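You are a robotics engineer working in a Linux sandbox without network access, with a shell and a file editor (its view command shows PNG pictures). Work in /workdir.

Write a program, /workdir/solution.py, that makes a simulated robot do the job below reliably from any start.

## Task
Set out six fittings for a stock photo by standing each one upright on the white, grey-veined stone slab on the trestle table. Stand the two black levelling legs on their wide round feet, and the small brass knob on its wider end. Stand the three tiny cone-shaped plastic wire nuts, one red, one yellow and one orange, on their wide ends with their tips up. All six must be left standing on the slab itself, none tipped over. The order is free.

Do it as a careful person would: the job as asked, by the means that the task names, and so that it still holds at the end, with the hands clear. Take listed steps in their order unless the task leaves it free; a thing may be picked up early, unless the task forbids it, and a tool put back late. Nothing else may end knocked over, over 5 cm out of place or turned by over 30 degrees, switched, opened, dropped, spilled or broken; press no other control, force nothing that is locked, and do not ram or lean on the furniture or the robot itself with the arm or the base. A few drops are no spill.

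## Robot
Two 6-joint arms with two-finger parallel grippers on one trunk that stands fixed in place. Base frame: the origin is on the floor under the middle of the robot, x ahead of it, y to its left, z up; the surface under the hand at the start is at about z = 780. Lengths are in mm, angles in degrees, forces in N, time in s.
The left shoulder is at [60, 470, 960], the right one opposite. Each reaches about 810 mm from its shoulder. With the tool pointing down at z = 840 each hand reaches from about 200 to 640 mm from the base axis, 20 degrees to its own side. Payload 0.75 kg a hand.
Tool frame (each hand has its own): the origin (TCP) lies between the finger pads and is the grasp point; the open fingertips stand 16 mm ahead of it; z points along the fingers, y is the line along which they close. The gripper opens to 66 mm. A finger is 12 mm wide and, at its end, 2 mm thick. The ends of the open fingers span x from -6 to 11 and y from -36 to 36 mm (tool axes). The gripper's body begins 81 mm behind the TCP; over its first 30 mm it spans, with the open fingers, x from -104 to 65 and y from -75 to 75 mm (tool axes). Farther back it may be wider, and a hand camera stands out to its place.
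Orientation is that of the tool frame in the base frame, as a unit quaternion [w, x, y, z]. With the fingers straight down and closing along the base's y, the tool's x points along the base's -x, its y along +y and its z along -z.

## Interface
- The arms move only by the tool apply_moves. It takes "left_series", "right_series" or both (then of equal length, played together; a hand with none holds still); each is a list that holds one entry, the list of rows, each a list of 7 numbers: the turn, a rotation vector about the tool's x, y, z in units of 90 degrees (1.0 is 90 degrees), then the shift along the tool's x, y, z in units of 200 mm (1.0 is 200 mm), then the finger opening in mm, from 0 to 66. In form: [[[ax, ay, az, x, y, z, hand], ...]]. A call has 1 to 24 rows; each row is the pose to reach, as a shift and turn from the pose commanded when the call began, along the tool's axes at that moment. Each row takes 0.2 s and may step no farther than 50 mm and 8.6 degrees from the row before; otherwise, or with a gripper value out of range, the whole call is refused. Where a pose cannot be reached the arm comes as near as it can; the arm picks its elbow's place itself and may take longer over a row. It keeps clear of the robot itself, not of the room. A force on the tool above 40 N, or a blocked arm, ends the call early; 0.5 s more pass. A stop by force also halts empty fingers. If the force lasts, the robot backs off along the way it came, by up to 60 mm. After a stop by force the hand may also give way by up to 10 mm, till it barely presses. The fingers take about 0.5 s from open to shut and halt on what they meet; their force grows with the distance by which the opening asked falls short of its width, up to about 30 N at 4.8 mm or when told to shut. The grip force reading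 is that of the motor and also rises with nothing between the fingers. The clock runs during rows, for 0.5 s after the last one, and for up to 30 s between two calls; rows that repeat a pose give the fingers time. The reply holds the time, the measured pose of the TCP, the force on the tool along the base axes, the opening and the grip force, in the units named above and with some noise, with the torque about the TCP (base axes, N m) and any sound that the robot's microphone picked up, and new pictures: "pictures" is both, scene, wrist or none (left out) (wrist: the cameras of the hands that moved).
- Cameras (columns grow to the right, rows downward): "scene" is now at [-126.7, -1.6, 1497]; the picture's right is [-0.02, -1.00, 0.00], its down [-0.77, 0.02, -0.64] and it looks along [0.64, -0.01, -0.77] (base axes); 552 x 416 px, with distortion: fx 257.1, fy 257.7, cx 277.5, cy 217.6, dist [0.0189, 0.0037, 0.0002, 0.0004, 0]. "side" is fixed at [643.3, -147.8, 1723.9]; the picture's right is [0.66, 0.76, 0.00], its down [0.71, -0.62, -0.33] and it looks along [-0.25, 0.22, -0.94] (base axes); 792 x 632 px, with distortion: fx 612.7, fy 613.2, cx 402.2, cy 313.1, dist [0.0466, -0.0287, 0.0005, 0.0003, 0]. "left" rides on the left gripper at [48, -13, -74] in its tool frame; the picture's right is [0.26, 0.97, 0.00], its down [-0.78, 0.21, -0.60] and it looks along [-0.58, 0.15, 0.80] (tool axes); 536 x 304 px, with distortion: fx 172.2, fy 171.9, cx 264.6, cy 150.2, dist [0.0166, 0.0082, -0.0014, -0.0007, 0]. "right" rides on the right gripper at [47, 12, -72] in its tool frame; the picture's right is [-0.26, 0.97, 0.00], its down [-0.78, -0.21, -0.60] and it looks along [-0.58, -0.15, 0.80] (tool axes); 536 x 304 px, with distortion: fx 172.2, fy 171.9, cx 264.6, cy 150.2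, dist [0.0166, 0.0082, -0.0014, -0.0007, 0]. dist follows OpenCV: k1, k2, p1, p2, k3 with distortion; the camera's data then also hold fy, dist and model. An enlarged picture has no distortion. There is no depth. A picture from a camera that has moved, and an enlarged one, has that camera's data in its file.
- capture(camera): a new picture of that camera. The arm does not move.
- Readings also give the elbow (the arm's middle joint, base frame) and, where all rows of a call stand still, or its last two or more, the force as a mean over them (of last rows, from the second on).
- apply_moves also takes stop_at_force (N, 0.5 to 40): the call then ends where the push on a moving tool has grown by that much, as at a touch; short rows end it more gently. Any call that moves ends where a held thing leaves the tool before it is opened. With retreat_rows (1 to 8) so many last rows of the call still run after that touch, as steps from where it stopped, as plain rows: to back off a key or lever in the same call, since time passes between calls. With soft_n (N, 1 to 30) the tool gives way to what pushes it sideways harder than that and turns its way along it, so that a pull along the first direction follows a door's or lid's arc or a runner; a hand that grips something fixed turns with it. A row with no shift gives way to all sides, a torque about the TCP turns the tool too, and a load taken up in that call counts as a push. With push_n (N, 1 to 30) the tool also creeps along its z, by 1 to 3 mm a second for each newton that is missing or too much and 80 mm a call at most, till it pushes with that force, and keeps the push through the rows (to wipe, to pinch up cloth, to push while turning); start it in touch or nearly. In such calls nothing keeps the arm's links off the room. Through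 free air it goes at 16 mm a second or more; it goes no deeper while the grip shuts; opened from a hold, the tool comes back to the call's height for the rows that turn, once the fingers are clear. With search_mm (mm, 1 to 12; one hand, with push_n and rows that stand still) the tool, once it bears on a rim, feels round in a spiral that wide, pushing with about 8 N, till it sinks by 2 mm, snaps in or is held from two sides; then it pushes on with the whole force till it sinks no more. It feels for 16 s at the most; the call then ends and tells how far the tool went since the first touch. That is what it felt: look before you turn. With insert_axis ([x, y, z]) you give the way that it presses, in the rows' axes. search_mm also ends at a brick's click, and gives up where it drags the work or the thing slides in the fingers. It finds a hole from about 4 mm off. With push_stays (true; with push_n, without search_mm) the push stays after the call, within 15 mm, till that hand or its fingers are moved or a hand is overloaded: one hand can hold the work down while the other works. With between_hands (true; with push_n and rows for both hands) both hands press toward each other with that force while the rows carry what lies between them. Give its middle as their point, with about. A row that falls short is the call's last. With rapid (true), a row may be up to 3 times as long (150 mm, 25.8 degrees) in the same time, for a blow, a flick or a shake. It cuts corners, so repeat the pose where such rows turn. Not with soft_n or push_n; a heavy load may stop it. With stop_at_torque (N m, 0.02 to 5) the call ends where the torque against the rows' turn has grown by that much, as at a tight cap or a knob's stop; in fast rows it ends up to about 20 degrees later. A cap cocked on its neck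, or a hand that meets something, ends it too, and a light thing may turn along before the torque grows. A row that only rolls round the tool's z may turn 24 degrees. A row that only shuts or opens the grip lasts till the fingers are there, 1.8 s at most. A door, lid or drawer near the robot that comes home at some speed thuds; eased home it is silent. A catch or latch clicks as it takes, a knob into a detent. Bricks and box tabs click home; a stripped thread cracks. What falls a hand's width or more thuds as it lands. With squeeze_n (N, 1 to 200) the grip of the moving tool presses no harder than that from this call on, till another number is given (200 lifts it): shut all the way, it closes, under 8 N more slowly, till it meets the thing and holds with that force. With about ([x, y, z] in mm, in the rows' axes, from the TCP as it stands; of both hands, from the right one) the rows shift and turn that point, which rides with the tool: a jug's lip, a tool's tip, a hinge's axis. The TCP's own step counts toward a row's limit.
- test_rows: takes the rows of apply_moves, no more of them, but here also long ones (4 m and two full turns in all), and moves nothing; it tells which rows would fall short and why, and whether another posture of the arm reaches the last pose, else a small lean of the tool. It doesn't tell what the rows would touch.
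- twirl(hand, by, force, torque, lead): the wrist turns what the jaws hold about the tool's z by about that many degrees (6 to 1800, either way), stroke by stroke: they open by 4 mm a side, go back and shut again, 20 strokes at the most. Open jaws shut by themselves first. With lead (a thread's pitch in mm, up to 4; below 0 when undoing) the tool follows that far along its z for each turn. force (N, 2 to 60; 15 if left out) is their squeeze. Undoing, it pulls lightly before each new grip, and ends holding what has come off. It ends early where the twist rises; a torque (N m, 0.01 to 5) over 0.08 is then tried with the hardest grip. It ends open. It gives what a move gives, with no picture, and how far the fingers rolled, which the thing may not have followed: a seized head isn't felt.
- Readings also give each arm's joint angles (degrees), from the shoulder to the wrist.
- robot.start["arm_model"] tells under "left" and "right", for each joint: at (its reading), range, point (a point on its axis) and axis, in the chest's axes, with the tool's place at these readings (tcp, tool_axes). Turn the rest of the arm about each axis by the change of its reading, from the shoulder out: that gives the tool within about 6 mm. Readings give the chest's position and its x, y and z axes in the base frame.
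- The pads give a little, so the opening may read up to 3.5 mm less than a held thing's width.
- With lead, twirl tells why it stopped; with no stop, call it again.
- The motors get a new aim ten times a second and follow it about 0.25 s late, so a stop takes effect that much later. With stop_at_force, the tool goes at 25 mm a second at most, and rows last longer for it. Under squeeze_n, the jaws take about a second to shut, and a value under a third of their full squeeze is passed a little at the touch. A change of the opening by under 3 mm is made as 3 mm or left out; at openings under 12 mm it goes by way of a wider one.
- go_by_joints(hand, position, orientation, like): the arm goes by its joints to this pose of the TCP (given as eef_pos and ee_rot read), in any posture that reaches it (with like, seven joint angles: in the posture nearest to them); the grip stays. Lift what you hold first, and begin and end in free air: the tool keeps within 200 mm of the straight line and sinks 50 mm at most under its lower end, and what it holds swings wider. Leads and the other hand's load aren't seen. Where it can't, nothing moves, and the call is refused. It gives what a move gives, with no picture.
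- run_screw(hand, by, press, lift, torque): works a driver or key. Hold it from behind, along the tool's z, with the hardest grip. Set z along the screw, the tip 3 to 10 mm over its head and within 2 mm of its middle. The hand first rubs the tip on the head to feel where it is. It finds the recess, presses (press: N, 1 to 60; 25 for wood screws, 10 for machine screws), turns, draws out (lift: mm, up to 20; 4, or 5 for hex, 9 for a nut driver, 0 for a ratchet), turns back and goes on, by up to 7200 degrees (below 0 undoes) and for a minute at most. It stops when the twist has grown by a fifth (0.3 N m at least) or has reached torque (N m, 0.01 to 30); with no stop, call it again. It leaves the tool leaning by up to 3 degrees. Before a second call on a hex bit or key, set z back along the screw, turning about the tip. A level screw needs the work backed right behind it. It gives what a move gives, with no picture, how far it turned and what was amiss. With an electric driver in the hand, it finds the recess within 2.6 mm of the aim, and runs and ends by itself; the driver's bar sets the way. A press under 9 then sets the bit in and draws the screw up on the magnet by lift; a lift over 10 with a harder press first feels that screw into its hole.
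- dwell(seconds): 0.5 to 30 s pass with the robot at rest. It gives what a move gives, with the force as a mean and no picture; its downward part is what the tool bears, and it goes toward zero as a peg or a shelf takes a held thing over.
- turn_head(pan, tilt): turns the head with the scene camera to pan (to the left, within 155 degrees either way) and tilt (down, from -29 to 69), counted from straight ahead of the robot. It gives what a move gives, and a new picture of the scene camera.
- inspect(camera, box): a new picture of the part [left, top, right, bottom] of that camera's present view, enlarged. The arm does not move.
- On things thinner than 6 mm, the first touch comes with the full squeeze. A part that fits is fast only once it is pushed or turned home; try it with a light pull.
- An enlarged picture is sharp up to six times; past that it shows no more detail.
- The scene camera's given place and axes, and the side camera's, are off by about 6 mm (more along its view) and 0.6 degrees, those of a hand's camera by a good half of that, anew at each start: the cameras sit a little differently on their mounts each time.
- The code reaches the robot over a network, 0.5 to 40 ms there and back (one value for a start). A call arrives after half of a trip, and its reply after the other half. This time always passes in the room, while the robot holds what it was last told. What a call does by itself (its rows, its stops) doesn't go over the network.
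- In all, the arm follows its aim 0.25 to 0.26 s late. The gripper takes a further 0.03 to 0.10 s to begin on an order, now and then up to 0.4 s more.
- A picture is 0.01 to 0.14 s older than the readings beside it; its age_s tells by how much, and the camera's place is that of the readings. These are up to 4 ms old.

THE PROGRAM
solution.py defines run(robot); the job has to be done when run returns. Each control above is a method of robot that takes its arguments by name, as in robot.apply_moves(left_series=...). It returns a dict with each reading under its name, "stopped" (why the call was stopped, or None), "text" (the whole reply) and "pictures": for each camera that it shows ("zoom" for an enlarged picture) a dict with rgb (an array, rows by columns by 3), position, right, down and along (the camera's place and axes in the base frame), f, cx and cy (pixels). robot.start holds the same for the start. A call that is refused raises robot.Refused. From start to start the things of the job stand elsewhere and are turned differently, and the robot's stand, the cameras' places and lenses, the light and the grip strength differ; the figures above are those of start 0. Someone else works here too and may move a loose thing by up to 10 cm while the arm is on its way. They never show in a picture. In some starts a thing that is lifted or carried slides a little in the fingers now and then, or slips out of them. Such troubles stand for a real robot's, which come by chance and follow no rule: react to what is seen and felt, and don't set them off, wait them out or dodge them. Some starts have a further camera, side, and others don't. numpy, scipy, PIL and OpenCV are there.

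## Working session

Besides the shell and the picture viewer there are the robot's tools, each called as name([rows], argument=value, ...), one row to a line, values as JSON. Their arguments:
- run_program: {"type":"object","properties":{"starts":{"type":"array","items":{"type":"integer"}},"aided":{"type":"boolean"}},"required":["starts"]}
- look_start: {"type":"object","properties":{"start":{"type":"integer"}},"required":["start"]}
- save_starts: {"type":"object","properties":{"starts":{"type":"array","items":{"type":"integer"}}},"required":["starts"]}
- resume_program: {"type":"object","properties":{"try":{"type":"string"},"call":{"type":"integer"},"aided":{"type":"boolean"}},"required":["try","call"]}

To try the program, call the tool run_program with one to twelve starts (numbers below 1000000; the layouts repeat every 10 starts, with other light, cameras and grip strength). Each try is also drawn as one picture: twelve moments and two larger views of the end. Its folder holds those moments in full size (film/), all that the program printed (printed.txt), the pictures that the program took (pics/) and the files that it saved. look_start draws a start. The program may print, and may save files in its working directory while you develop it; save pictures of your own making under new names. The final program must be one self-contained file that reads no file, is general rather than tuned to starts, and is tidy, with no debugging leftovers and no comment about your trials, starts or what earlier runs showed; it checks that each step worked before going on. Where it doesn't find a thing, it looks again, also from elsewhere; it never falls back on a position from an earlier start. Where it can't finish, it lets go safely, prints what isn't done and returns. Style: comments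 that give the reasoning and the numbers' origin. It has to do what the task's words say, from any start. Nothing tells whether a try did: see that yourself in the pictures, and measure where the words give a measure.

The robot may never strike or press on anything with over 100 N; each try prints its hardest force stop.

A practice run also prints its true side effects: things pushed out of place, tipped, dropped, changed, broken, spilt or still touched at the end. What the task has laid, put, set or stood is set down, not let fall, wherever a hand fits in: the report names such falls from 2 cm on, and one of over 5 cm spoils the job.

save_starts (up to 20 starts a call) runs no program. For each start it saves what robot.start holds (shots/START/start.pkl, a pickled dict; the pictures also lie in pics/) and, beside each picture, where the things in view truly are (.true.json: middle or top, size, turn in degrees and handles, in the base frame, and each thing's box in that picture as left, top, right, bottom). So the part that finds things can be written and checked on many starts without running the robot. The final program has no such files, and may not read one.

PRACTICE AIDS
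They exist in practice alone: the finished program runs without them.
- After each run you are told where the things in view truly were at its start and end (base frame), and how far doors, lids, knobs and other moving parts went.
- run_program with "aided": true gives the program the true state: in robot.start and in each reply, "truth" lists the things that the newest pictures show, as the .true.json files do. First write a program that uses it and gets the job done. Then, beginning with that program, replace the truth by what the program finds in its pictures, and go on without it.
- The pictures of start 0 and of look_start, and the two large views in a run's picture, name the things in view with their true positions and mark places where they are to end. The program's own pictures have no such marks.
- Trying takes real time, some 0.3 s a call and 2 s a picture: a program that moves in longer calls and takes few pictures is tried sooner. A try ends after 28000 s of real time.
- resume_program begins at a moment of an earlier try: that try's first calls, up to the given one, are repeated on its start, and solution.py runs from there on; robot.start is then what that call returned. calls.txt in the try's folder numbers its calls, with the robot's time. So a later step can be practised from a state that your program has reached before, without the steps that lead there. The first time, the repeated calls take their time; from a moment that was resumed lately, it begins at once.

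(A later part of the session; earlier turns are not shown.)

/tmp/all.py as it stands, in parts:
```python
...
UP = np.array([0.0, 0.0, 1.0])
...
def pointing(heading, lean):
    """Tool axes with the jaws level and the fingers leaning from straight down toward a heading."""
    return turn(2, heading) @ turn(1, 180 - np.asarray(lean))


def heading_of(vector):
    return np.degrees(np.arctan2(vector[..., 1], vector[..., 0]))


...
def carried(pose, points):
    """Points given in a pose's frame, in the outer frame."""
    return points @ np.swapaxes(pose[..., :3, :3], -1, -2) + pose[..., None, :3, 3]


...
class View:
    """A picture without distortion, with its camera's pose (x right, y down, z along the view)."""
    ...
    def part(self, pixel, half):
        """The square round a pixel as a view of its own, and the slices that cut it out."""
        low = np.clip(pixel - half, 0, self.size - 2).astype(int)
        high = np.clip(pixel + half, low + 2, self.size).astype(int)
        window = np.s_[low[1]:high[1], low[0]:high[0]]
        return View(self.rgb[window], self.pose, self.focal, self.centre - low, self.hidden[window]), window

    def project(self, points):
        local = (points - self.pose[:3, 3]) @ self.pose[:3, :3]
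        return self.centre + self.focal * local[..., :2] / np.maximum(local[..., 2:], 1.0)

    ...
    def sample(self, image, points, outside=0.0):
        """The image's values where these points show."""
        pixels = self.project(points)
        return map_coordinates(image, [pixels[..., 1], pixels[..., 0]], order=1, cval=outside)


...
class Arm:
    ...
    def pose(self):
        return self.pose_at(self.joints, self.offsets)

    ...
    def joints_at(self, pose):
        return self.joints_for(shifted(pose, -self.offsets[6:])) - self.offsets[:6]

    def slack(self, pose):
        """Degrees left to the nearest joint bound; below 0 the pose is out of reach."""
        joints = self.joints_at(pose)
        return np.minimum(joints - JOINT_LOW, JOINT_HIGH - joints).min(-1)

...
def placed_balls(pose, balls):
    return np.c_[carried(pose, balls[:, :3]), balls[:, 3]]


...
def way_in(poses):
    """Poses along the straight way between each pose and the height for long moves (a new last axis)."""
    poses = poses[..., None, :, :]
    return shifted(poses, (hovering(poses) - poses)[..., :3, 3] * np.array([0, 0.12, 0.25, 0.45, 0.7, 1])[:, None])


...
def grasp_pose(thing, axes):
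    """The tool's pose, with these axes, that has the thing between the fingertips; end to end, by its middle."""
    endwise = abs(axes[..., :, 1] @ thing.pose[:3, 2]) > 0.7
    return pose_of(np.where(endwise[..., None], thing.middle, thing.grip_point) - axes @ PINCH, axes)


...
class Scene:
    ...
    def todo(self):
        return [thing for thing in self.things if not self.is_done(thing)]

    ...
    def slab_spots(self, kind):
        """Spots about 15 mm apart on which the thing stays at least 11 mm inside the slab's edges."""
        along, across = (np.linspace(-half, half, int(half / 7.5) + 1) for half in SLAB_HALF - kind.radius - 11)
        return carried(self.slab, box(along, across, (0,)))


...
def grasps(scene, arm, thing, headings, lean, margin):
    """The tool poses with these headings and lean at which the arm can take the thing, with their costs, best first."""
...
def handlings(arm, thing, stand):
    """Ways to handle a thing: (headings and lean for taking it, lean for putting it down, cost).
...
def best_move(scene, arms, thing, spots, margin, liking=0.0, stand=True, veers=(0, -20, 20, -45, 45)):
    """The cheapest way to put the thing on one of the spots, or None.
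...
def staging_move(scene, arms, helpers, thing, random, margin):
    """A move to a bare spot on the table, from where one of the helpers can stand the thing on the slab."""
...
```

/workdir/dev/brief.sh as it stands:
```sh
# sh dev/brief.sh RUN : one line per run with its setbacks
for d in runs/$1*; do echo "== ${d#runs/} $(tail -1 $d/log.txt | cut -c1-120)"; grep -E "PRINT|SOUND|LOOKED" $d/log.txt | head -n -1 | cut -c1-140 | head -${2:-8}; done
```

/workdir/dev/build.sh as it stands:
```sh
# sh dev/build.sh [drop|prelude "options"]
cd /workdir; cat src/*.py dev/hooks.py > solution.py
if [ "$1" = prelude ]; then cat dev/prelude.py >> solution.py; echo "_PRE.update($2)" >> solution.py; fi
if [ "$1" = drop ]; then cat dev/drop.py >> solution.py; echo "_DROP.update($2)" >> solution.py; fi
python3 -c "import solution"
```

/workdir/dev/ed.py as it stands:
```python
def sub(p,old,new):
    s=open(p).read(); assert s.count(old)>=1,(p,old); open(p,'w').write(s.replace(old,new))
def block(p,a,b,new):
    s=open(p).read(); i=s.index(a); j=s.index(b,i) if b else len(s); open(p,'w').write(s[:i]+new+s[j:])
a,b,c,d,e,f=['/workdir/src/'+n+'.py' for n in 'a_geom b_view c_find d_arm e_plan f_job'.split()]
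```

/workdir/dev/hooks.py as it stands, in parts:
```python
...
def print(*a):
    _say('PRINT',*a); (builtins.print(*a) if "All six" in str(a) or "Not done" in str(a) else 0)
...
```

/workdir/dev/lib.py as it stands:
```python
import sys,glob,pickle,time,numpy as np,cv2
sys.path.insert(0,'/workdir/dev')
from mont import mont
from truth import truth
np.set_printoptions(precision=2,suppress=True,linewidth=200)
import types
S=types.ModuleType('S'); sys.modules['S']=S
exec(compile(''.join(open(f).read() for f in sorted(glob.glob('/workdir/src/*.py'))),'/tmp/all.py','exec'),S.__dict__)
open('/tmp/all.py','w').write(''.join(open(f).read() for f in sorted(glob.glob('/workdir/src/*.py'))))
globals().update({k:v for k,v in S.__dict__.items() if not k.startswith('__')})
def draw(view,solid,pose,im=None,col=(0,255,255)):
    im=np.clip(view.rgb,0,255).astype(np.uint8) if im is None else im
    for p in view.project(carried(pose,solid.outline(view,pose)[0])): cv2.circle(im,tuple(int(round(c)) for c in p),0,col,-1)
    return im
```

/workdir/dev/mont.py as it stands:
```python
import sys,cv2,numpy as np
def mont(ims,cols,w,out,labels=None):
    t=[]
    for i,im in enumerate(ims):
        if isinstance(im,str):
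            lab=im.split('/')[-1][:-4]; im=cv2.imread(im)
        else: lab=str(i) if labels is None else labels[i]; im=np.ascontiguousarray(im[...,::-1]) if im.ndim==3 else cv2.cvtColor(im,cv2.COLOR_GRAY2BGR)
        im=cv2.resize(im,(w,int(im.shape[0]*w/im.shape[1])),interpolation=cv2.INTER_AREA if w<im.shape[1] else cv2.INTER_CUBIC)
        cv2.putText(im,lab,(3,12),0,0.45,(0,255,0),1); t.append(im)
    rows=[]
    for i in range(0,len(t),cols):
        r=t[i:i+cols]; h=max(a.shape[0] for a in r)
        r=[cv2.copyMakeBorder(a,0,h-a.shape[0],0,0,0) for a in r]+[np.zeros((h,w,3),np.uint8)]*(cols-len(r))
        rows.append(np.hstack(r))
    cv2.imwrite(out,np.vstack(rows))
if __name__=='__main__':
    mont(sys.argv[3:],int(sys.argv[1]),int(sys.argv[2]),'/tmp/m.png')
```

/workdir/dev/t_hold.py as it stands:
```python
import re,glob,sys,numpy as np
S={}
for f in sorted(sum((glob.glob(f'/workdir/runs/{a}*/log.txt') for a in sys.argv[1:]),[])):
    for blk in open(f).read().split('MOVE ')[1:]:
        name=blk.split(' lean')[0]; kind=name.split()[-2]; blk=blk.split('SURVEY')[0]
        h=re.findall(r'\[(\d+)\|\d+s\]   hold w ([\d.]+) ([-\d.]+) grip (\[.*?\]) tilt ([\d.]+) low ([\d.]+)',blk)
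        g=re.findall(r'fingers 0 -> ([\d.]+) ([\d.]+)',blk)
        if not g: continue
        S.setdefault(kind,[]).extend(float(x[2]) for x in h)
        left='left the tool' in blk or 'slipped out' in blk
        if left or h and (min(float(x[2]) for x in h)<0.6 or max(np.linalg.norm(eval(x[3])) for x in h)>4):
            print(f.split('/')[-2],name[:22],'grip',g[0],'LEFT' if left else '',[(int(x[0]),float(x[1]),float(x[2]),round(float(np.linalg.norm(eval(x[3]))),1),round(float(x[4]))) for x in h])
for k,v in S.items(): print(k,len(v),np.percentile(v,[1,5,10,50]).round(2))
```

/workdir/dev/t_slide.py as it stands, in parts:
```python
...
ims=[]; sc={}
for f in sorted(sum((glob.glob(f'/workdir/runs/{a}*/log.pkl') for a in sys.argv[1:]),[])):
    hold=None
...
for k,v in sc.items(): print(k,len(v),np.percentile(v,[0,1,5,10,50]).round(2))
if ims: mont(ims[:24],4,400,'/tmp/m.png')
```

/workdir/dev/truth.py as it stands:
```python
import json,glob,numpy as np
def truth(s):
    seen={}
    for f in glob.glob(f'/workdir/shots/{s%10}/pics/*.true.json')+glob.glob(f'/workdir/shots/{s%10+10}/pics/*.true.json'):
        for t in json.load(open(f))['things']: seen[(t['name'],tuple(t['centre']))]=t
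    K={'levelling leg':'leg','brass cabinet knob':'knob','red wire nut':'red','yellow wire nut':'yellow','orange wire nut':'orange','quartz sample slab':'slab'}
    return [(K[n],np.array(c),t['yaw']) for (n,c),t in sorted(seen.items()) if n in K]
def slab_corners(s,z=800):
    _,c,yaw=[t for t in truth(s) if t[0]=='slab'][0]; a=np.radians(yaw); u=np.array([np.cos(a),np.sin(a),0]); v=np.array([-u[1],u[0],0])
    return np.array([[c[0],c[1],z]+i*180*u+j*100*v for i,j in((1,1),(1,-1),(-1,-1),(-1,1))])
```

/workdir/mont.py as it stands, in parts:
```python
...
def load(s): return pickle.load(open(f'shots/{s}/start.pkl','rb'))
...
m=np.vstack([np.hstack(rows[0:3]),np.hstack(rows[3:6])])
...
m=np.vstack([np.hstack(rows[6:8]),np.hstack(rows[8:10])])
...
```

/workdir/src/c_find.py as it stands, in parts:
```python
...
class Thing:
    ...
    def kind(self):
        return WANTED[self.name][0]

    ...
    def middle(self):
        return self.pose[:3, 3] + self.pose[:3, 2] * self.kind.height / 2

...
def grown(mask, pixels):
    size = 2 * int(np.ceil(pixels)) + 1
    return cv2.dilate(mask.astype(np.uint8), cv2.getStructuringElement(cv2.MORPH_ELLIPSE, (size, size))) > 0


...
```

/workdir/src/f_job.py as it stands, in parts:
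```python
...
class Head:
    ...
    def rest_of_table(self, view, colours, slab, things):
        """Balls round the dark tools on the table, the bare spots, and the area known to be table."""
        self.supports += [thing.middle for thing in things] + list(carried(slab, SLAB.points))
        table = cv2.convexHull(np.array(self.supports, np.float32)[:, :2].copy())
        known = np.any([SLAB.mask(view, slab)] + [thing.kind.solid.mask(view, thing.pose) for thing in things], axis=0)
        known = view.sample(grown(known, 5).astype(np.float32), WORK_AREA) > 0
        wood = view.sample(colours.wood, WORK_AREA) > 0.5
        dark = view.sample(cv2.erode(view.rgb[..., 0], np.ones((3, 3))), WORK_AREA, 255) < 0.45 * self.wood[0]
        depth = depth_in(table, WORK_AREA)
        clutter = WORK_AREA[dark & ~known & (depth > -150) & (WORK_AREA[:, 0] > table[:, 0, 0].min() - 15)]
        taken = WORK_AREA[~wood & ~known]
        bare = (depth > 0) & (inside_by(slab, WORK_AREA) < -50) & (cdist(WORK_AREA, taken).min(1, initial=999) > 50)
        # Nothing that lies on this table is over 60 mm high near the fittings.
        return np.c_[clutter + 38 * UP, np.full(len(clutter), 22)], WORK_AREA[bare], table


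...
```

```bash
cd /workdir && cat > dev/t_122.py <<'EOF'
from t_lying import *
L=pickle.load(open('/workdir/runs/021_start122/log.pkl','rb')); sup=[]; row=[]
for e in L:
    if e['k']=='mosaic' and 'slab' in e:
        T=[Thing(n,p) for _,n,p,_ in e['fits']]; sup+=[t.middle for t in T]+list(carried(e['slab'],SLAB.points))
        row.append(Scene(e['slab'],T,e['clutter'],e['bare'],cv2.convexHull(np.array(sup,np.float32)[:,:2].copy()),e['view'][1][:3,3]))
sc=row[-1]; t=sc.todo()[0]; print(len(sc.todo()),t.name,t.middle,t.tilt,heading_of(t.pose[:3,2]),'clutter',np.linalg.norm(sc.clutter[:,:2]-t.middle[:2],axis=1).min(), len(sc.bare))
for arm in arms:
  for stand in (True,False):
    for h,lean,put,cost in handlings(arm,t,stand):
        g=grasps(sc,arm,t,h,lean,4)
        P=grasp_pose(t,pointing(h,lean))
        if arm.side=='left': print(arm.side,stand,np.round(h.mean()),lean,round(put),len(g),arm.joints_at(P[len(P)//2]).round(),arm.slack(way_in(P)).min(-1).max().round())
rng=np.random.default_rng(0)
for mg in (12,8,4):
    print(mg,best_move(sc,arms,t,sc.slab_spots(LEG),mg) is not None,staging_move(sc,arms,arms,t,rng,mg) is not None)
EOF
cd dev && OMP_NUM_THREADS=1 python3 t_122.py; tail -12 ../runs/021_start122/log.txt | cut -c1-250
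```

```text
1 levelling leg [346.61 268.01 799.85] 100.60311671662434 58.03642970406989 clutter 18.225552917085107 330
left True 58.0 -42 52 0 [ 12.  28. 115.  45.  63.  39.] 23.0
left True 58.0 -36 52 0 [ 14.  25. 116.  41.  58.  44.] 29.0
left True 238.0 45 -42 0 [  11.   29.  115.   47.   65. -142.] 20.0
left True 238.0 52 -42 0 [   9.   33.  113.   50.   71. -147.] 11.0
left False 58.0 8 8 0 [ 39.  17. 119. -11.  45. 105.] 39.0
left False 238.0 8 8 0 [  30.   17.  120.   12.   44. -100.] 38.0
left False 58.0 16 16 0 [ 43.  19. 118. -21.  48. 116.] 40.0
left False 238.0 16 16 0 [  25.   18.  119.   22.   46. -113.] 39.0
left False 58.0 24 24 0 [ 48.  21. 117. -30.  53. 126.] 39.0
left False 238.0 24 24 0 [  21.   20.  119.   31.   50. -123.] 39.0
left False 58.0 31 31 0 [ 51.  24. 116. -35.  57. 133.] 39.0
left False 238.0 31 31 0 [  17.   23.  118.   38.   55. -131.] 37.0
left False 58.0 38 38 0 [ 54.  27. 114. -40.  62. 139.] 32.0
left False 238.0 38 38 0 [  14.   26.  116.   43.   60. -137.] 32.0
left False 58.0 45 45 0 [ 57.  30. 112. -44.  68. 143.] 24.0
left False 238.0 45 45 0 [  11.   29.  115.   47.   65. -142.] 24.0
12 False False
8 False False
4 False False
[331|323s]   hold w 11.6 0.97 grip [-1.7, 0.2, 0.5] tilt 3.3 low 799.2 F [13.0, -9.5, 1.5] 
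[333|324s]   fingers 17 -> 16.5 0.2
[334|325s]   fingers 38 -> 38.6 0.0
[337|330s]   again red raw [0.2, -0.7, 0.6] [0.2, -0.7, 0.6] 0.98 tilt 0.5 head 27 
[346|332s] SURVEY slab [640.0, 57.0] red*(574,108)0.92 lev*(644,163)0.92 ora*(592,64)0.92 bra*(583,-22)0.83 yel*(578,-87)0.83 lev-LYING100(346,268)0.88
[348|338s]   fingers 66 -> 65.7 0.1
[349|338s]   again lev raw [-1.1, 1.4, 0.2] [-0.9, 1.2, 0.5] 0.69 tilt 100.7 head 60 
[351|341s]   again lev raw [0.3, -0.5, 0.6] [0.3, -0.5, 0.6] 0.70 tilt 101.0 head 57 
[352|344s] LOOKED ROUND ['lev', 'ora', 'yel', 'bra', 'red', 'lev']
[360|344s] SURVEY slab [640.0, 57.0] lev*(644,163)0.92 ora*(592,64)0.92 red*(574,108)0.91 yel*(578,-87)0.85 bra*(582,-22)0.82 lev-LYING100(346,268)0.87
[360|344s] LOOKED ROUND ['lev', 'ora', 'yel', 'bra', 'red', 'lev']
[360|344s] PRINT Not done: levelling leg not standing on the slab
```

View /workdir/runs/021_start122/film.png

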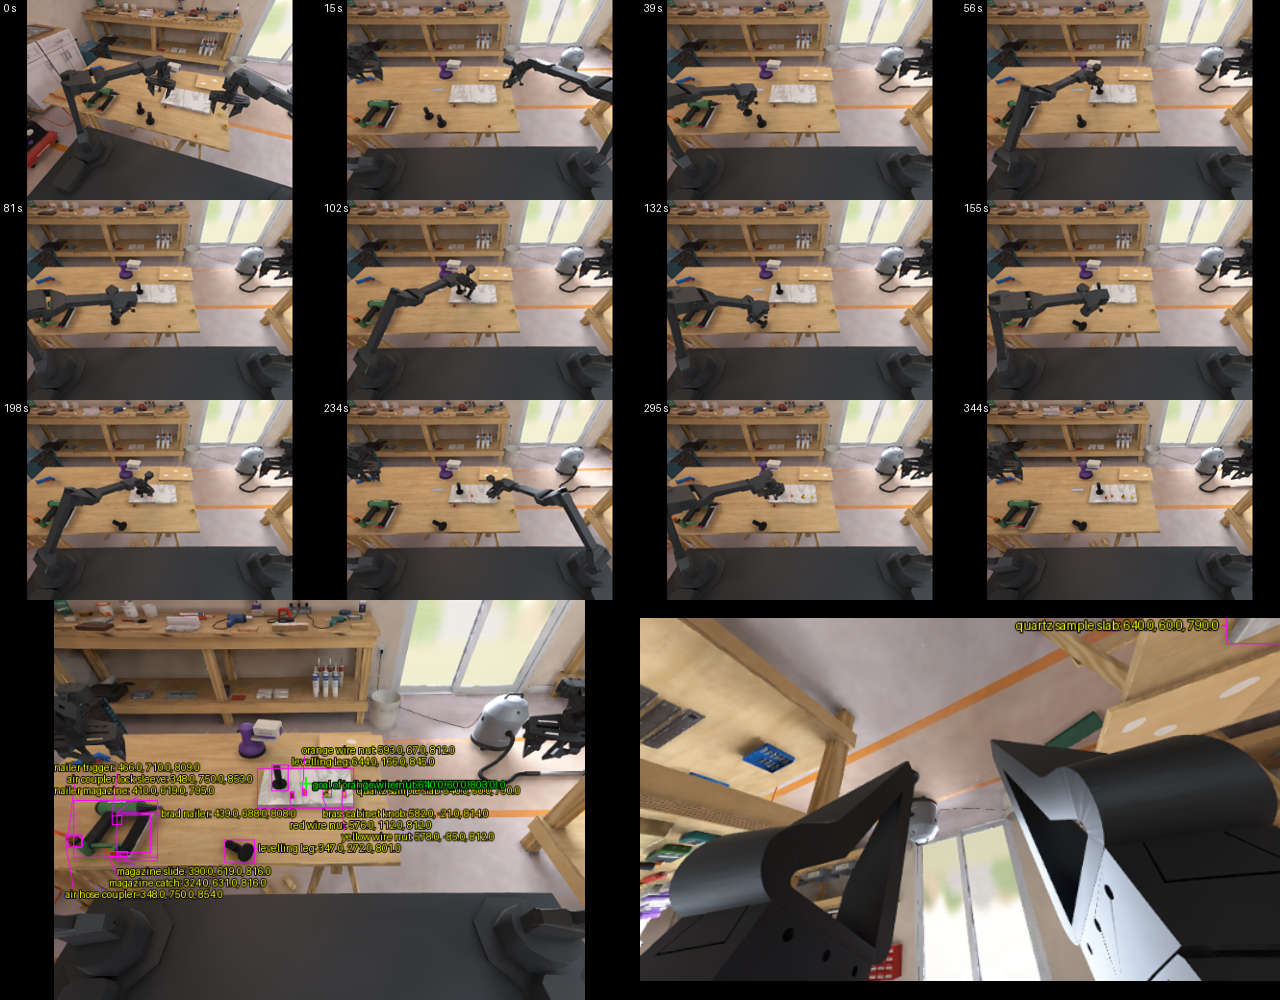

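```bash
cd /workdir/dev && cat > t_clut.py <<'EOF'
from lib import *
ims=[]
for f in sorted(sum((glob.glob(f'/workdir/runs/{a}*/log.pkl') for a in sys.argv[1:]),[])):
    n=0
    for e in pickle.load(open(f,'rb')):
        if e['k']=='mosaic' and 'slab' in e and len(e['clutter']):
            for _,name,p,_ in e['fits']:
                t=Thing(name,p); B=placed_balls(p,t.kind.balls)
                d=(cdist(e['clutter'][:,:2],B[:,:2])-B[:,3]).min(1)
                if d.min()<30 and n<2:
                    n+=1; v=View(*e['view']); im=np.clip(v.rgb,0,255).astype(np.uint8).copy()
                    for q in v.project(e['clutter'][:,:3]-38*UP): cv2.circle(im,tuple(int(round(c)) for c in q),2,(255,0,0),-1)
                    _,w=v.part(v.project(t.middle),110); im=cv2.resize(im[w],(330,330)); cv2.putText(im,f.split('/')[-2][-3:]+' %d'%e['n'],(24,20),0,0.6,(255,0,0),2); ims.append(im)
                    print(f.split('/')[-2],e['n'],name,round(t.tilt),'gap %.0f'%d.min())
mont(ims[:20],5,330,'/tmp/m.png')
EOF
OMP_NUM_THREADS=1 python3 t_clut.py 018 019 020 021
```

```text
019_start112 104 red wire nut 0 gap 30
019_start112 133 red wire nut 0 gap 30
020_start110 62 levelling leg 101 gap -7
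020_start110 91 levelling leg 101 gap -7
020_start112 92 levelling leg 0 gap -6
020_start112 138 levelling leg 0 gap -6
021_start122 179 levelling leg 101 gap -0
021_start122 219 levelling leg 101 gap -0
```

View /tmp/m.png

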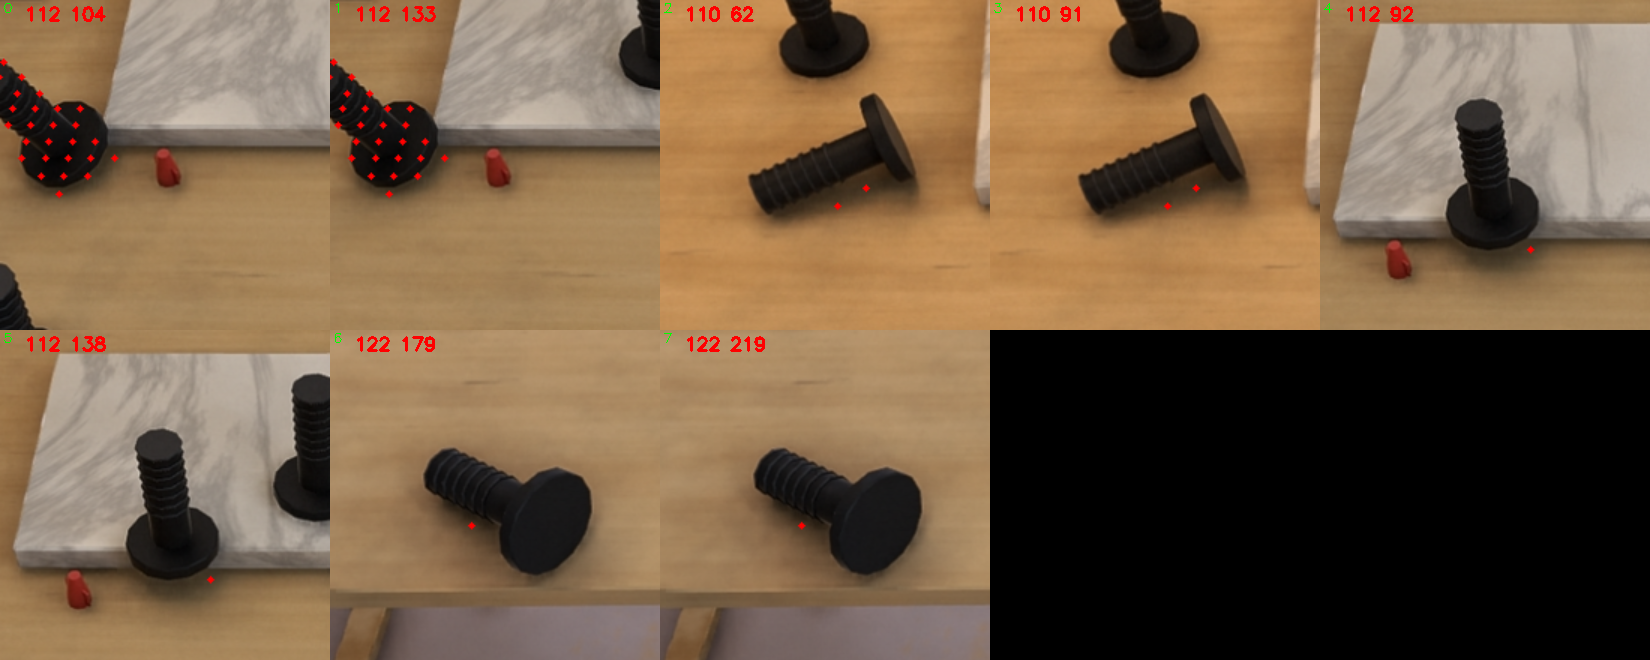

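```bash
cd /workdir && PYTHONPATH=dev python3 - <<'EOF'
from ed import *
sub(f,'''        known = view.sample(grown(known, 5).astype(np.float32), WORK_AREA) > 0
''','''        known = view.sample(grown(known, 20).astype(np.float32), WORK_AREA) > 0    # with their shadows, 20 mm wide
''')
EOF
sh dev/build.sh
```

```text
(no output)
```

run_program(starts=[122,125,129,102])

```text
start 122: the program ran to its end; ended at 333 s after 332 calls; force stops 0; side effects: none; picture: runs/024_start122/film.png
truly, at the start (base frame, mm): levelling leg middle [359.0, 257.0, 825.0], turned 26.0 degrees; quartz sample slab middle [640.0, 60.0, 790.0], turned 90.0 degrees; levelling leg middle [422.0, 356.0, 825.0], turned -153.0 degrees; brass cabinet knob middle [457.0, -225.0, 794.0], turned -100.0 degrees; red wire nut middle [513.0, 195.0, 792.0], turned 48.0 degrees; yellow wire nut middle [555.0, -193.0, 792.0], turned 138.0 degrees; orange wire nut middle [335.0, -53.0, 792.0], turned -56.0 degrees; spare strip of brads middle [700.0, 360.0, 782.0], turned -180.0 degrees
truly, at the end (base frame, mm): levelling leg middle [595.0, 76.0, 845.0], turned -65.0 degrees; quartz sample slab middle [640.0, 60.0, 790.0], turned 90.0 degrees; levelling leg middle [645.0, 167.0, 845.0], turned 104.0 degrees; brass cabinet knob middle [665.0, -81.0, 814.0], turned -8.0 degrees; red wire nut middle [575.0, 202.0, 812.0], turned -25.0 degrees; yellow wire nut middle [578.0, -87.0, 812.0], turned -145.0 degrees; orange wire nut middle [594.0, -24.0, 812.0], turned -144.0 degrees; magazine slide middle [390.0, 619.0, 816.0], slid to 0.0 (shut 0.0, open 125.0); strip of brads middle [419.0, 620.0, 810.0], turned 90.0 degrees; safety nose middle [519.0, 586.0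, 810.0], slid to -0.0 (shut 0.0, open 6.0); magazine catch middle [324.0, 631.0, 816.0], turned to -0.0 degrees (shut 0.0, open 90.0); nailer magazine middle [410.0, 619.0, 795.0], slid to -0.0 (shut 0.0, open 0.0); air hose coupler middle [348.0, 750.0, 854.0], turned -90.0 degrees; air coupler lock sleeve middle [348.0, 750.0, 853.0], turned to 0.0 degrees (shut 0.0, open 60.0); nailer trigger middle [466.0, 710.0, 809.0], slid to -0.0 (shut 0.0, open 6.0); brad nailer middle [439.0, 688.0, 808.0], turned -90.0 degrees
truly, parts that move: magazine slide slides from 0 (shut) to 125 (open) mm: 0 at the start, 0 to 0 on the way, 0 at the end; safety nose slides from 0 (shut) to 6 (open) mm: -0 at the start, -0 to -0 on the way, -0 at the end; magazine catch turns from 0 (shut) to 90 (open) degrees: -0 at the start, -0 to -0 on the way, -0 at the end; nailer magazine slides from 0 (shut) to 0 (open) mm: -0 at the start, -0 to -0 on the way, -0 at the end; air coupler lock sleeve turns from 0 (shut) to 60 (open) degrees: 0 at the start, 0 to 0 on the way, 0 at the end; nailer trigger slides from 0 (shut) to 6 (open) mm: -0 at the start, -0 to -0 on the way, -0 at the end; orbit sander battery latch turns from 0 (shut) to 22 (open) degrees: 0 at the start, 0 to 0 on the way, 0 at the end; orbit sander switch turns from -25 (shut) to 25 (open) degrees: -25 at the start, -25 to -25 on the way, -25 at the end
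All six fittings stand on the slab.

start 125: the program ran to its end; ended at 371 s after 355 calls; force stops 0; side effects: none; picture: runs/024_start125/film.png
truly, at the start (base frame, mm): levelling leg middle [493.0, 318.0, 825.0], turned 101.0 degrees; quartz sample slab middle [640.0, 182.0, 790.0], turned 90.0 degrees; levelling leg middle [349.0, 380.0, 825.0], turned 102.0 degrees; brass cabinet knob middle [505.0, -103.0, 794.0], turned -12.0 degrees; red wire nut middle [369.0, 233.0, 792.0], turned -111.0 degrees; yellow wire nut middle [356.0, 26.0, 792.0], turned -132.0 degrees; orange wire nut middle [311.0, 62.0, 792.0], turned -49.0 degrees; magazine slide middle [390.0, 619.0, 816.0], slid to 0.0 (shut 0.0, open 125.0); magazine catch middle [324.0, 631.0, 816.0], turned to -0.0 degrees (shut 0.0, open 90.0); nailer magazine middle [410.0, 619.0, 795.0], slid to -0.0 (shut 0.0, open 0.0); safety nose middle [519.0, 586.0, 810.0], slid to -0.0 (shut 0.0, open 6.0); air hose coupler middle [348.0, 750.0, 854.0], turned -90.0 degrees; air coupler lock sleeve middle [348.0, 750.0, 853.0], turned to 0.0 degrees (shut 0.0, open 60.0); nailer trigger middle [466.0, 710.0, 809.0], slid to -0.0 (shut 0.0, open 6.0); brad nailer middle [439.0, 688.0, 808.0], turned -90.0 degrees; spare strip of brads middle [700.0, 482.0, 782.0], turned -180.0 degrees
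truly, at the end (base frame, mm): levelling leg middle [680.0, 167.0, 845.0], turned -12.0 degrees; quartz sample slab middle [640.0, 182.0, 790.0], turned 90.0 degrees; levelling leg middle [648.0, 305.0, 845.0], turned 104.0 degrees; brass cabinet knob middle [631.0, 44.0, 814.0], turned 4.0 degrees; red wire nut middle [594.0, 218.0, 812.0], turned -5.0 degrees; yellow wire nut middle [577.0, 160.0, 812.0], turned -30.0 degrees; orange wire nut middle [595.0, 100.0, 812.0], turned -34.0 degrees; magazine slide middle [390.0, 619.0, 816.0], slid to 0.0 (shut 0.0, open 125.0); safety nose middle [519.0, 586.0, 810.0], slid to -0.0 (shut 0.0, open 6.0); magazine catch middle [324.0, 631.0, 816.0], turned to -0.0 degrees (shut 0.0, open 90.0); nailer magazine middle [410.0, 619.0, 795.0], slid to -0.0 (shut 0.0, open 0.0); air hose coupler middle [348.0, 750.0, 854.0], turned -90.0 degrees; air coupler lock sleeve middle [348.0, 750.0, 853.0], turned to 0.0 degrees (shut 0.0, open 60.0); nailer trigger middle [466.0, 710.0, 809.0], slid to -0.0 (shut 0.0, open 6.0); brad nailer middle [439.0, 688.0, 808.0], turned -90.0 degrees; spare strip of brads middle [700.0, 482.0, 782.0], turned -180.0 degrees
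truly, parts that move: magazine slide slides from 0 (shut) to 125 (open) mm: 0 at the start, 0 to 0 on the way, 0 at the end; magazine catch turns from 0 (shut) to 90 (open) degrees: -0 at the start, -0 to -0 on the way, -0 at the end; nailer magazine slides from 0 (shut) to 0 (open) mm: -0 at the start, -0 to -0 on the way, -0 at the end; safety nose slides from 0 (shut) to 6 (open) mm: -0 at the start, -0 to -0 on the way, -0 at the end; air coupler lock sleeve turns from 0 (shut) to 60 (open) degrees: 0 at the start, 0 to 0 on the way, 0 at the end; nailer trigger slides from 0 (shut) to 6 (open) mm: -0 at the start, -0 to -0 on the way, -0 at the end; orbit sander battery latch turns from 0 (shut) to 22 (open) degrees: 0 at the start, 0 to 0 on the way, 0 at the end; orbit sander switch turns from -25 (shut) to 25 (open) degrees: -25 at the start, -25 to -25 on the way, -25 at the end
All six fittings stand on the slab.

start 129: the program ran to its end; ended at 405 s after 373 calls; force stops 0; side effects: none; picture: runs/024_start129/film.png
truly, at the start (base frame, mm): levelling leg middle [410.0, 333.0, 825.0], turned 145.0 degrees; quartz sample slab middle [573.0, 150.0, 790.0], turned 90.0 degrees; levelling leg middle [336.0, 485.0, 825.0], turned 174.0 degrees; brass cabinet knob middle [404.0, -115.0, 794.0], turned 179.0 degrees; red wire nut middle [325.0, 176.0, 792.0], turned -108.0 degrees; yellow wire nut middle [438.0, -20.0, 792.0], turned 74.0 degrees; orange wire nut middle [356.0, -90.0, 792.0], turned -83.0 degrees; spare strip of brads middle [633.0, 450.0, 782.0], turned -180.0 degrees; safety nose middle [519.0, 586.0, 810.0], slid to -0.0 (shut 0.0, open 6.0); strip of brads middle [419.0, 620.0, 810.0], turned 90.0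 degrees; magazine slide middle [390.0, 619.0, 816.0], slid to 0.0 (shut 0.0, open 125.0); nailer magazine middle [410.0, 619.0, 795.0], slid to -0.0 (shut 0.0, open 0.0); magazine catch middle [324.0, 631.0, 816.0], turned to -0.0 degrees (shut 0.0, open 90.0); nailer trigger middle [466.0, 710.0, 809.0], slid to -0.0 (shut 0.0, open 6.0); brad nailer middle [439.0, 688.0, 808.0], turned -90.0 degrees; air hose coupler middle [348.0, 750.0, 854.0], turned -90.0 degrees
truly, at the end (base frame, mm): levelling leg middle [546.0, 106.0, 845.0], turned 131.0 degrees; quartz sample slab middle [573.0, 150.0, 790.0], turned 90.0 degrees; levelling leg middle [548.0, 257.0, 845.0], turned 142.0 degrees; brass cabinet knob middle [547.0, 10.0, 814.0], turned 102.0 degrees; red wire nut middle [603.0, 188.0, 812.0], turned -28.0 degrees; yellow wire nut middle [508.0, 52.0, 812.0], turned 141.0 degrees; orange wire nut middle [526.0, 173.0, 812.0], turned -13.0 degrees; magazine slide middle [390.0, 619.0, 816.0], slid to 0.0 (shut 0.0, open 125.0); strip of brads middle [419.0, 620.0, 810.0], turned 90.0 degrees; safety nose middle [519.0, 586.0, 810.0], slid to -0.0 (shut 0.0, open 6.0); magazine catch middle [324.0, 631.0, 816.0], turned to -0.0 degrees (shut 0.0, open 90.0); nailer magazine middle [410.0, 619.0, 795.0], slid to -0.0 (shut 0.0, open 0.0); air hose coupler middle [348.0, 750.0, 854.0], turned -90.0 degrees; air coupler lock sleeve middle [348.0, 750.0, 853.0], turned to 0.0 degrees (shut 0.0, open 60.0); nailer trigger middle [466.0, 710.0, 809.0], slid to -0.0 (shut 0.0, open 6.0); brad nailer middle [439.0, 688.0, 808.0], turned -90.0 degrees
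truly, parts that move: safety nose slides from 0 (shut) to 6 (open) mm: -0 at the start, -0 to -0 on the way, -0 at the end; magazine slide slides from 0 (shut) to 125 (open) mm: 0 at the start, 0 to 0 on the way, 0 at the end; nailer magazine slides from 0 (shut) to 0 (open) mm: -0 at the start, -0 to -0 on the way, -0 at the end; magazine catch turns from 0 (shut) to 90 (open) degrees: -0 at the start, -0 to -0 on the way, -0 at the end; nailer trigger slides from 0 (shut) to 6 (open) mm: -0 at the start, -0 to -0 on the way, -0 at the end; air coupler lock sleeve turns from 0 (shut) to 60 (open) degrees: 0 at the start, 0 to 0 on the way, 0 at the end; orbit sander battery latch turns from 0 (shut) to 22 (open) degrees: 0 at the start, 0 to 0 on the way, 0 at the end; orbit sander switch turns from -25 (shut) to 25 (open) degrees: -25 at the start, -25 to -25 on the way, -25 at the end
All six fittings stand on the slab.

start 102: the program ran to its end; ended at 368 s after 352 calls; force stops 0; side effects: none; picture: runs/024_start102/film.png
truly, at the start (base frame, mm): levelling leg middle [359.0, 257.0, 825.0], turned 26.0 degrees; quartz sample slab middle [640.0, 60.0, 790.0], turned 90.0 degrees; levelling leg middle [422.0, 356.0, 825.0], turned -153.0 degrees; brass cabinet knob middle [457.0, -225.0, 794.0], turned -100.0 degrees; red wire nut middle [513.0, 195.0, 792.0], turned 48.0 degrees; yellow wire nut middle [555.0, -193.0, 792.0], turned 138.0 degrees; orange wire nut middle [335.0, -53.0, 792.0], turned -56.0 degrees; spare strip of brads middle [700.0, 360.0, 782.0], turned -180.0 degrees; magazine slide middle [389.0, 619.0, 816.0], slid to 0.0 (shut 0.0, open 125.0); safety nose middle [519.0, 586.0, 810.0], slid to -0.0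 (shut 0.0, open 6.0); strip of brads middle [419.0, 620.0, 810.0], turned 90.0 degrees; nailer magazine middle [409.0, 619.0, 795.0], slid to -0.0 (shut 0.0, open 0.0); magazine catch middle [324.0, 631.0, 816.0], turned to -0.0 degrees (shut 0.0, open 90.0)
truly, at the end (base frame, mm): levelling leg middle [595.0, 75.0, 845.0], turned -67.0 degrees; quartz sample slab middle [640.0, 60.0, 790.0], turned 90.0 degrees; levelling leg middle [644.0, 169.0, 845.0], turned 106.0 degrees; brass cabinet knob middle [582.0, -18.0, 814.0], turned -179.0 degrees; red wire nut middle [575.0, 203.0, 812.0], turned -26.0 degrees; yellow wire nut middle [594.0, -69.0, 812.0], turned -146.0 degrees; orange wire nut middle [578.0, 130.0, 812.0], turned -33.0 degrees; magazine slide middle [389.0, 619.0, 816.0], slid to 0.0 (shut 0.0, open 125.0); strip of brads middle [419.0, 620.0, 810.0], turned 90.0 degrees; safety nose middle [519.0, 586.0, 810.0], slid to -0.0 (shut 0.0, open 6.0); magazine catch middle [324.0, 631.0, 816.0], turned to -0.0 degrees (shut 0.0, open 90.0); nailer magazine middle [409.0, 619.0, 795.0], slid to -0.0 (shut 0.0, open 0.0); air hose coupler middle [348.0, 750.0, 854.0], turned -90.0 degrees; air coupler lock sleeve middle [348.0, 750.0, 853.0], turned to 0.0 degrees (shut 0.0, open 60.0); nailer trigger middle [466.0, 710.0, 809.0], slid to -0.0 (shut 0.0, open 6.0); brad nailer middle [439.0, 688.0, 808.0], turned -90.0 degrees
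truly, parts that move: magazine slide slides from 0 (shut) to 125 (open) mm: 0 at the start, 0 to 0 on the way, 0 at the end; safety nose slides from 0 (shut) to 6 (open) mm: -0 at the start, -0 to -0 on the way, -0 at the end; nailer magazine slides from 0 (shut) to 0 (open) mm: -0 at the start, -0 to -0 on the way, -0 at the end; magazine catch turns from 0 (shut) to 90 (open) degrees: -0 at the start, -0 to -0 on the way, -0 at the end; air coupler lock sleeve turns from 0 (shut) to 60 (open) degrees: 0 at the start, 0 to 0 on the way, 0 at the end; nailer trigger slides from 0 (shut) to 6 (open) mm: -0 at the start, -0 to -0 on the way, -0 at the end; orbit sander battery latch turns from 0 (shut) to 22 (open) degrees: 0 at the start, 0 to 0 on the way, 0 at the end; orbit sander switch turns from -25 (shut) to 25 (open) degrees: -25 at the start, -25 to -25 on the way, -25 at the end
All six fittings stand on the slab.
```

```bash
cd /workdir && sh dev/brief.sh 024; OMP_NUM_THREADS=1 python3 dev/t_hold.py 024; grep -A26 "MOVE levelling" runs/024_start129/log.txt | grep -E "MOVE|hold|touch|PRINT|again" | cut -c1-130 | head -70
```

```text
== 024_start102 [352|368s] PRINT All six fittings stand on the slab.
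[244|251s] PRINT stopped in row 9 (right hand): the held thing left the tool; the commanded pose is now the measured one
[352|368s] LOOKED ROUND ['lev', 'lev', 'red', 'ora', 'bra', 'yel']
== 024_start122 [332|333s] PRINT All six fittings stand on the slab.
[332|333s] LOOKED ROUND ['lev', 'lev', 'yel', 'ora', 'red', 'bra']
== 024_start125 [355|371s] PRINT All six fittings stand on the slab.
[141|144s] PRINT the levelling leg is no longer before the fingers
[355|371s] LOOKED ROUND ['red', 'lev', 'ora', 'lev', 'bra', 'yel']
== 024_start129 [373|404s] PRINT All six fittings stand on the slab.
[105|104s] PRINT stopped in row 5 (left hand): the held thing left the tool; the commanded pose is now the measured one
[230|243s] PRINT stopped in row 4 (right hand): the held thing left the tool; the commanded pose is now the measured one
[373|404s] LOOKED ROUND ['lev', 'lev', 'red', 'bra', 'ora', 'yel']
024_start102 levelling leg left grip ('25.9', '13.0')  [(53, 25.9, 0.96, 0.9, 1), (55, 25.9, 0.95, 1.1, 0), (57, 25.9, 0.95, 0.9, 0), (59, 25.9, 0.91, 0.7, 0), (61, 25.9, 0.94, 0.2, 0), (63, 25.9, 0.84, 0.4, 1), (65, 25.9, 0.73, 4.5, 7), (67, 25.9, 0.75, 0.7, 1), (69, 25.9, 0.86, 0.7, 0), (79, 25.7, 0.94, 0.8, 0)]
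024_start102 levelling leg left grip ('26.9', '16.4')  [(106, 26.9, 0.95, 1.2, 0), (108, 26.9, 0.95, 38.7, 1), (110, 26.9, 0.95, 38.7, 1), (112, 26.9, 0.95, 38.8, 1), (114, 26.9, 0.94, 38.6, 1), (116, 26.9, 0.85, 38.6, 1), (118, 26.9, 0.8, 38.7, 1), (120, 26.9, 0.98, 38.9, 1), (122, 26.9, 0.98, 39.1, 1), (132, 26.9, 0.98, 38.7, 0)]
024_start102 brass knob right grip ('16.8', '16.1') LEFT []
024_start125 yellow wire nut left grip ('9.9', '12.4')  [(326, 9.9, 0.83, 3.8, 1), (329, 9.9, 0.82, 4.2, 1), (340, 9.9, 0.82, 4.2, 2)]
024_start129 yellow wire nut right grip ('17.8', '7.4') LEFT []
leg 84 [0.67 0.75 0.79 0.92]
nut 36 [0.74 0.8  0.82 0.92]
knob 12 [0.66 0.68 0.7  0.87]
[40|33s] MOVE levelling leg left lean 16/16 from [406.0, 336.0] to [542.0, 107.0, 800.0] q [22.0, 10.0, 124.0, -3.0, 31.0, -5.0] [
[49|46s]   hold w 25.7 0.96 grip [-1.1, -0.2, -0.3] tilt 0.4 low 815.8 F [6.6, -2.2, -3.2] 
[51|48s]   hold w 25.7 0.94 grip [-1.4, -0.5, -0.1] tilt 0.8 low 818.4 F [-5.7, 2.5, -1.0] 
[53|50s]   hold w 25.7 0.91 grip [-0.9, -0.5, -0.2] tilt 0.5 low 818.5 F [-4.0, 2.7, -1.1] 
[55|52s]   hold w 25.7 0.89 grip [-0.9, -0.3, -0.3] tilt 0.5 low 818.5 F [-4.4, 2.0, -1.6] 
[57|54s]   hold w 25.7 0.91 grip [-1.3, -0.6, -0.5] tilt 0.6 low 818.8 F [-1.3, 0.9, -0.5] 
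[59|56s]   hold w 25.7 0.90 grip [-1.3, -0.5, -0.2] tilt 0.7 low 817.9 F [-8.1, 4.3, -4.2] 
[61|58s]   hold w 25.7 0.89 grip [-1.2, -0.5, -0.3] tilt 0.5 low 818.3 F [2.8, -2.2, -0.7] 
[63|60s]   hold w 25.6 0.87 grip [-1.4, -0.6, -0.3] tilt 0.6 low 820.3 F [-15.5, 11.3, -4.6] 
[74|69s]   touch True z 861.8
[75|69s]   hold w 25.4 0.88 grip [-1.5, -0.4, -0.3] tilt 0.6 low 798.7 F [-8.7, 7.0, -4.1] 
[81|76s]   again lev raw [-0.2, -0.0, 0.6] [-0.2, -0.0, 0.6] 0.97 tilt 0.4 head -140 
[93|88s]   again yel raw [-0.6, -1.0, -0.7] [0.0, -0.5, -0.4] 0.98 tilt 0.2 head -54 
[93|88s] MOVE yellow wire nut left lean 24/24 from [434.0, -16.0] to [521.0, 191.0, 800.0] q [58.0, 55.0, 55.0, -24.0, 56.0, 51.0]
[118|121s] MOVE levelling leg left lean 8/8 from [331.0, 487.0] to [542.0, 261.0, 800.0] q [-3.0, -2.0, 139.0, 1.0, 37.0, -28.0] [
[131|136s]   hold w 25.2 0.95 grip [-1.2, 0.0, -0.3] tilt 0.5 low 816.2 F [4.3, -0.3, -4.0] 
[133|138s]   hold w 25.2 0.95 grip [-1.5, -0.2, -0.6] tilt 0.2 low 817.8 F [0.8, 1.6, -0.6] 
[135|140s]   hold w 25.2 0.95 grip [-1.1, -0.0, -0.5] tilt 0.3 low 817.9 F [1.1, -1.4, 0.1] 
[137|142s]   hold w 25.2 0.95 grip [-1.2, -0.1, -0.4] tilt 0.4 low 818.3 F [-0.5, -0.7, -0.1] 
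[139|144s]   hold w 25.2 0.95 grip [-0.8, -0.3, -0.8] tilt 0.3 low 818.5 F [2.6, -0.6, -0.5] 
[141|146s]   hold w 24.4 0.95 grip [-1.9, -0.1, -0.6] tilt 0.5 low 817.6 F [-1.7, 0.4, -0.9] 
[143|148s]   hold w 24.4 0.93 grip [-1.9, -0.2, -0.4] tilt 0.4 low 817.3 F [2.6, -0.4, -0.8] 
[145|150s]   hold w 24.4 0.93 grip [-1.7, 0.0, -0.3] tilt 0.3 low 817.7 F [-0.3, 0.8, -0.5] 
[147|152s]   hold w 24.4 0.94 grip [-1.7, -0.1, -0.5] tilt 0.4 low 817.6 F [-3.6, 2.4, -2.0] 
[156|160s]   touch True z 863.5
[157|160s]   hold w 24.2 0.95 grip [-2.3, -0.0, -0.6] tilt 0.5 low 800.8 F [4.0, -1.8, -0.9] 
[163|167s]   again lev raw [0.3, -0.3, -0.1] [0.3, -0.3, -0.1] 0.96 tilt 0.3 head -109 
[175|179s]   again red raw [1.6, 1.9, 1.2] [1.2, 1.6, 1.6] 0.95 tilt 0.4 head -101 
[178|181s]   again red raw [-0.3, 0.3, -0.3] [-0.5, 0.1, -0.1] 0.95 tilt 0.4 head -111 
[178|181s] MOVE red wire nut left lean 16/16 from [321.0, 181.0] to [599.0, 191.0, 800.0] q [41.0, 23.0, 114.0, 20.0, 41.0, -89.0]
```

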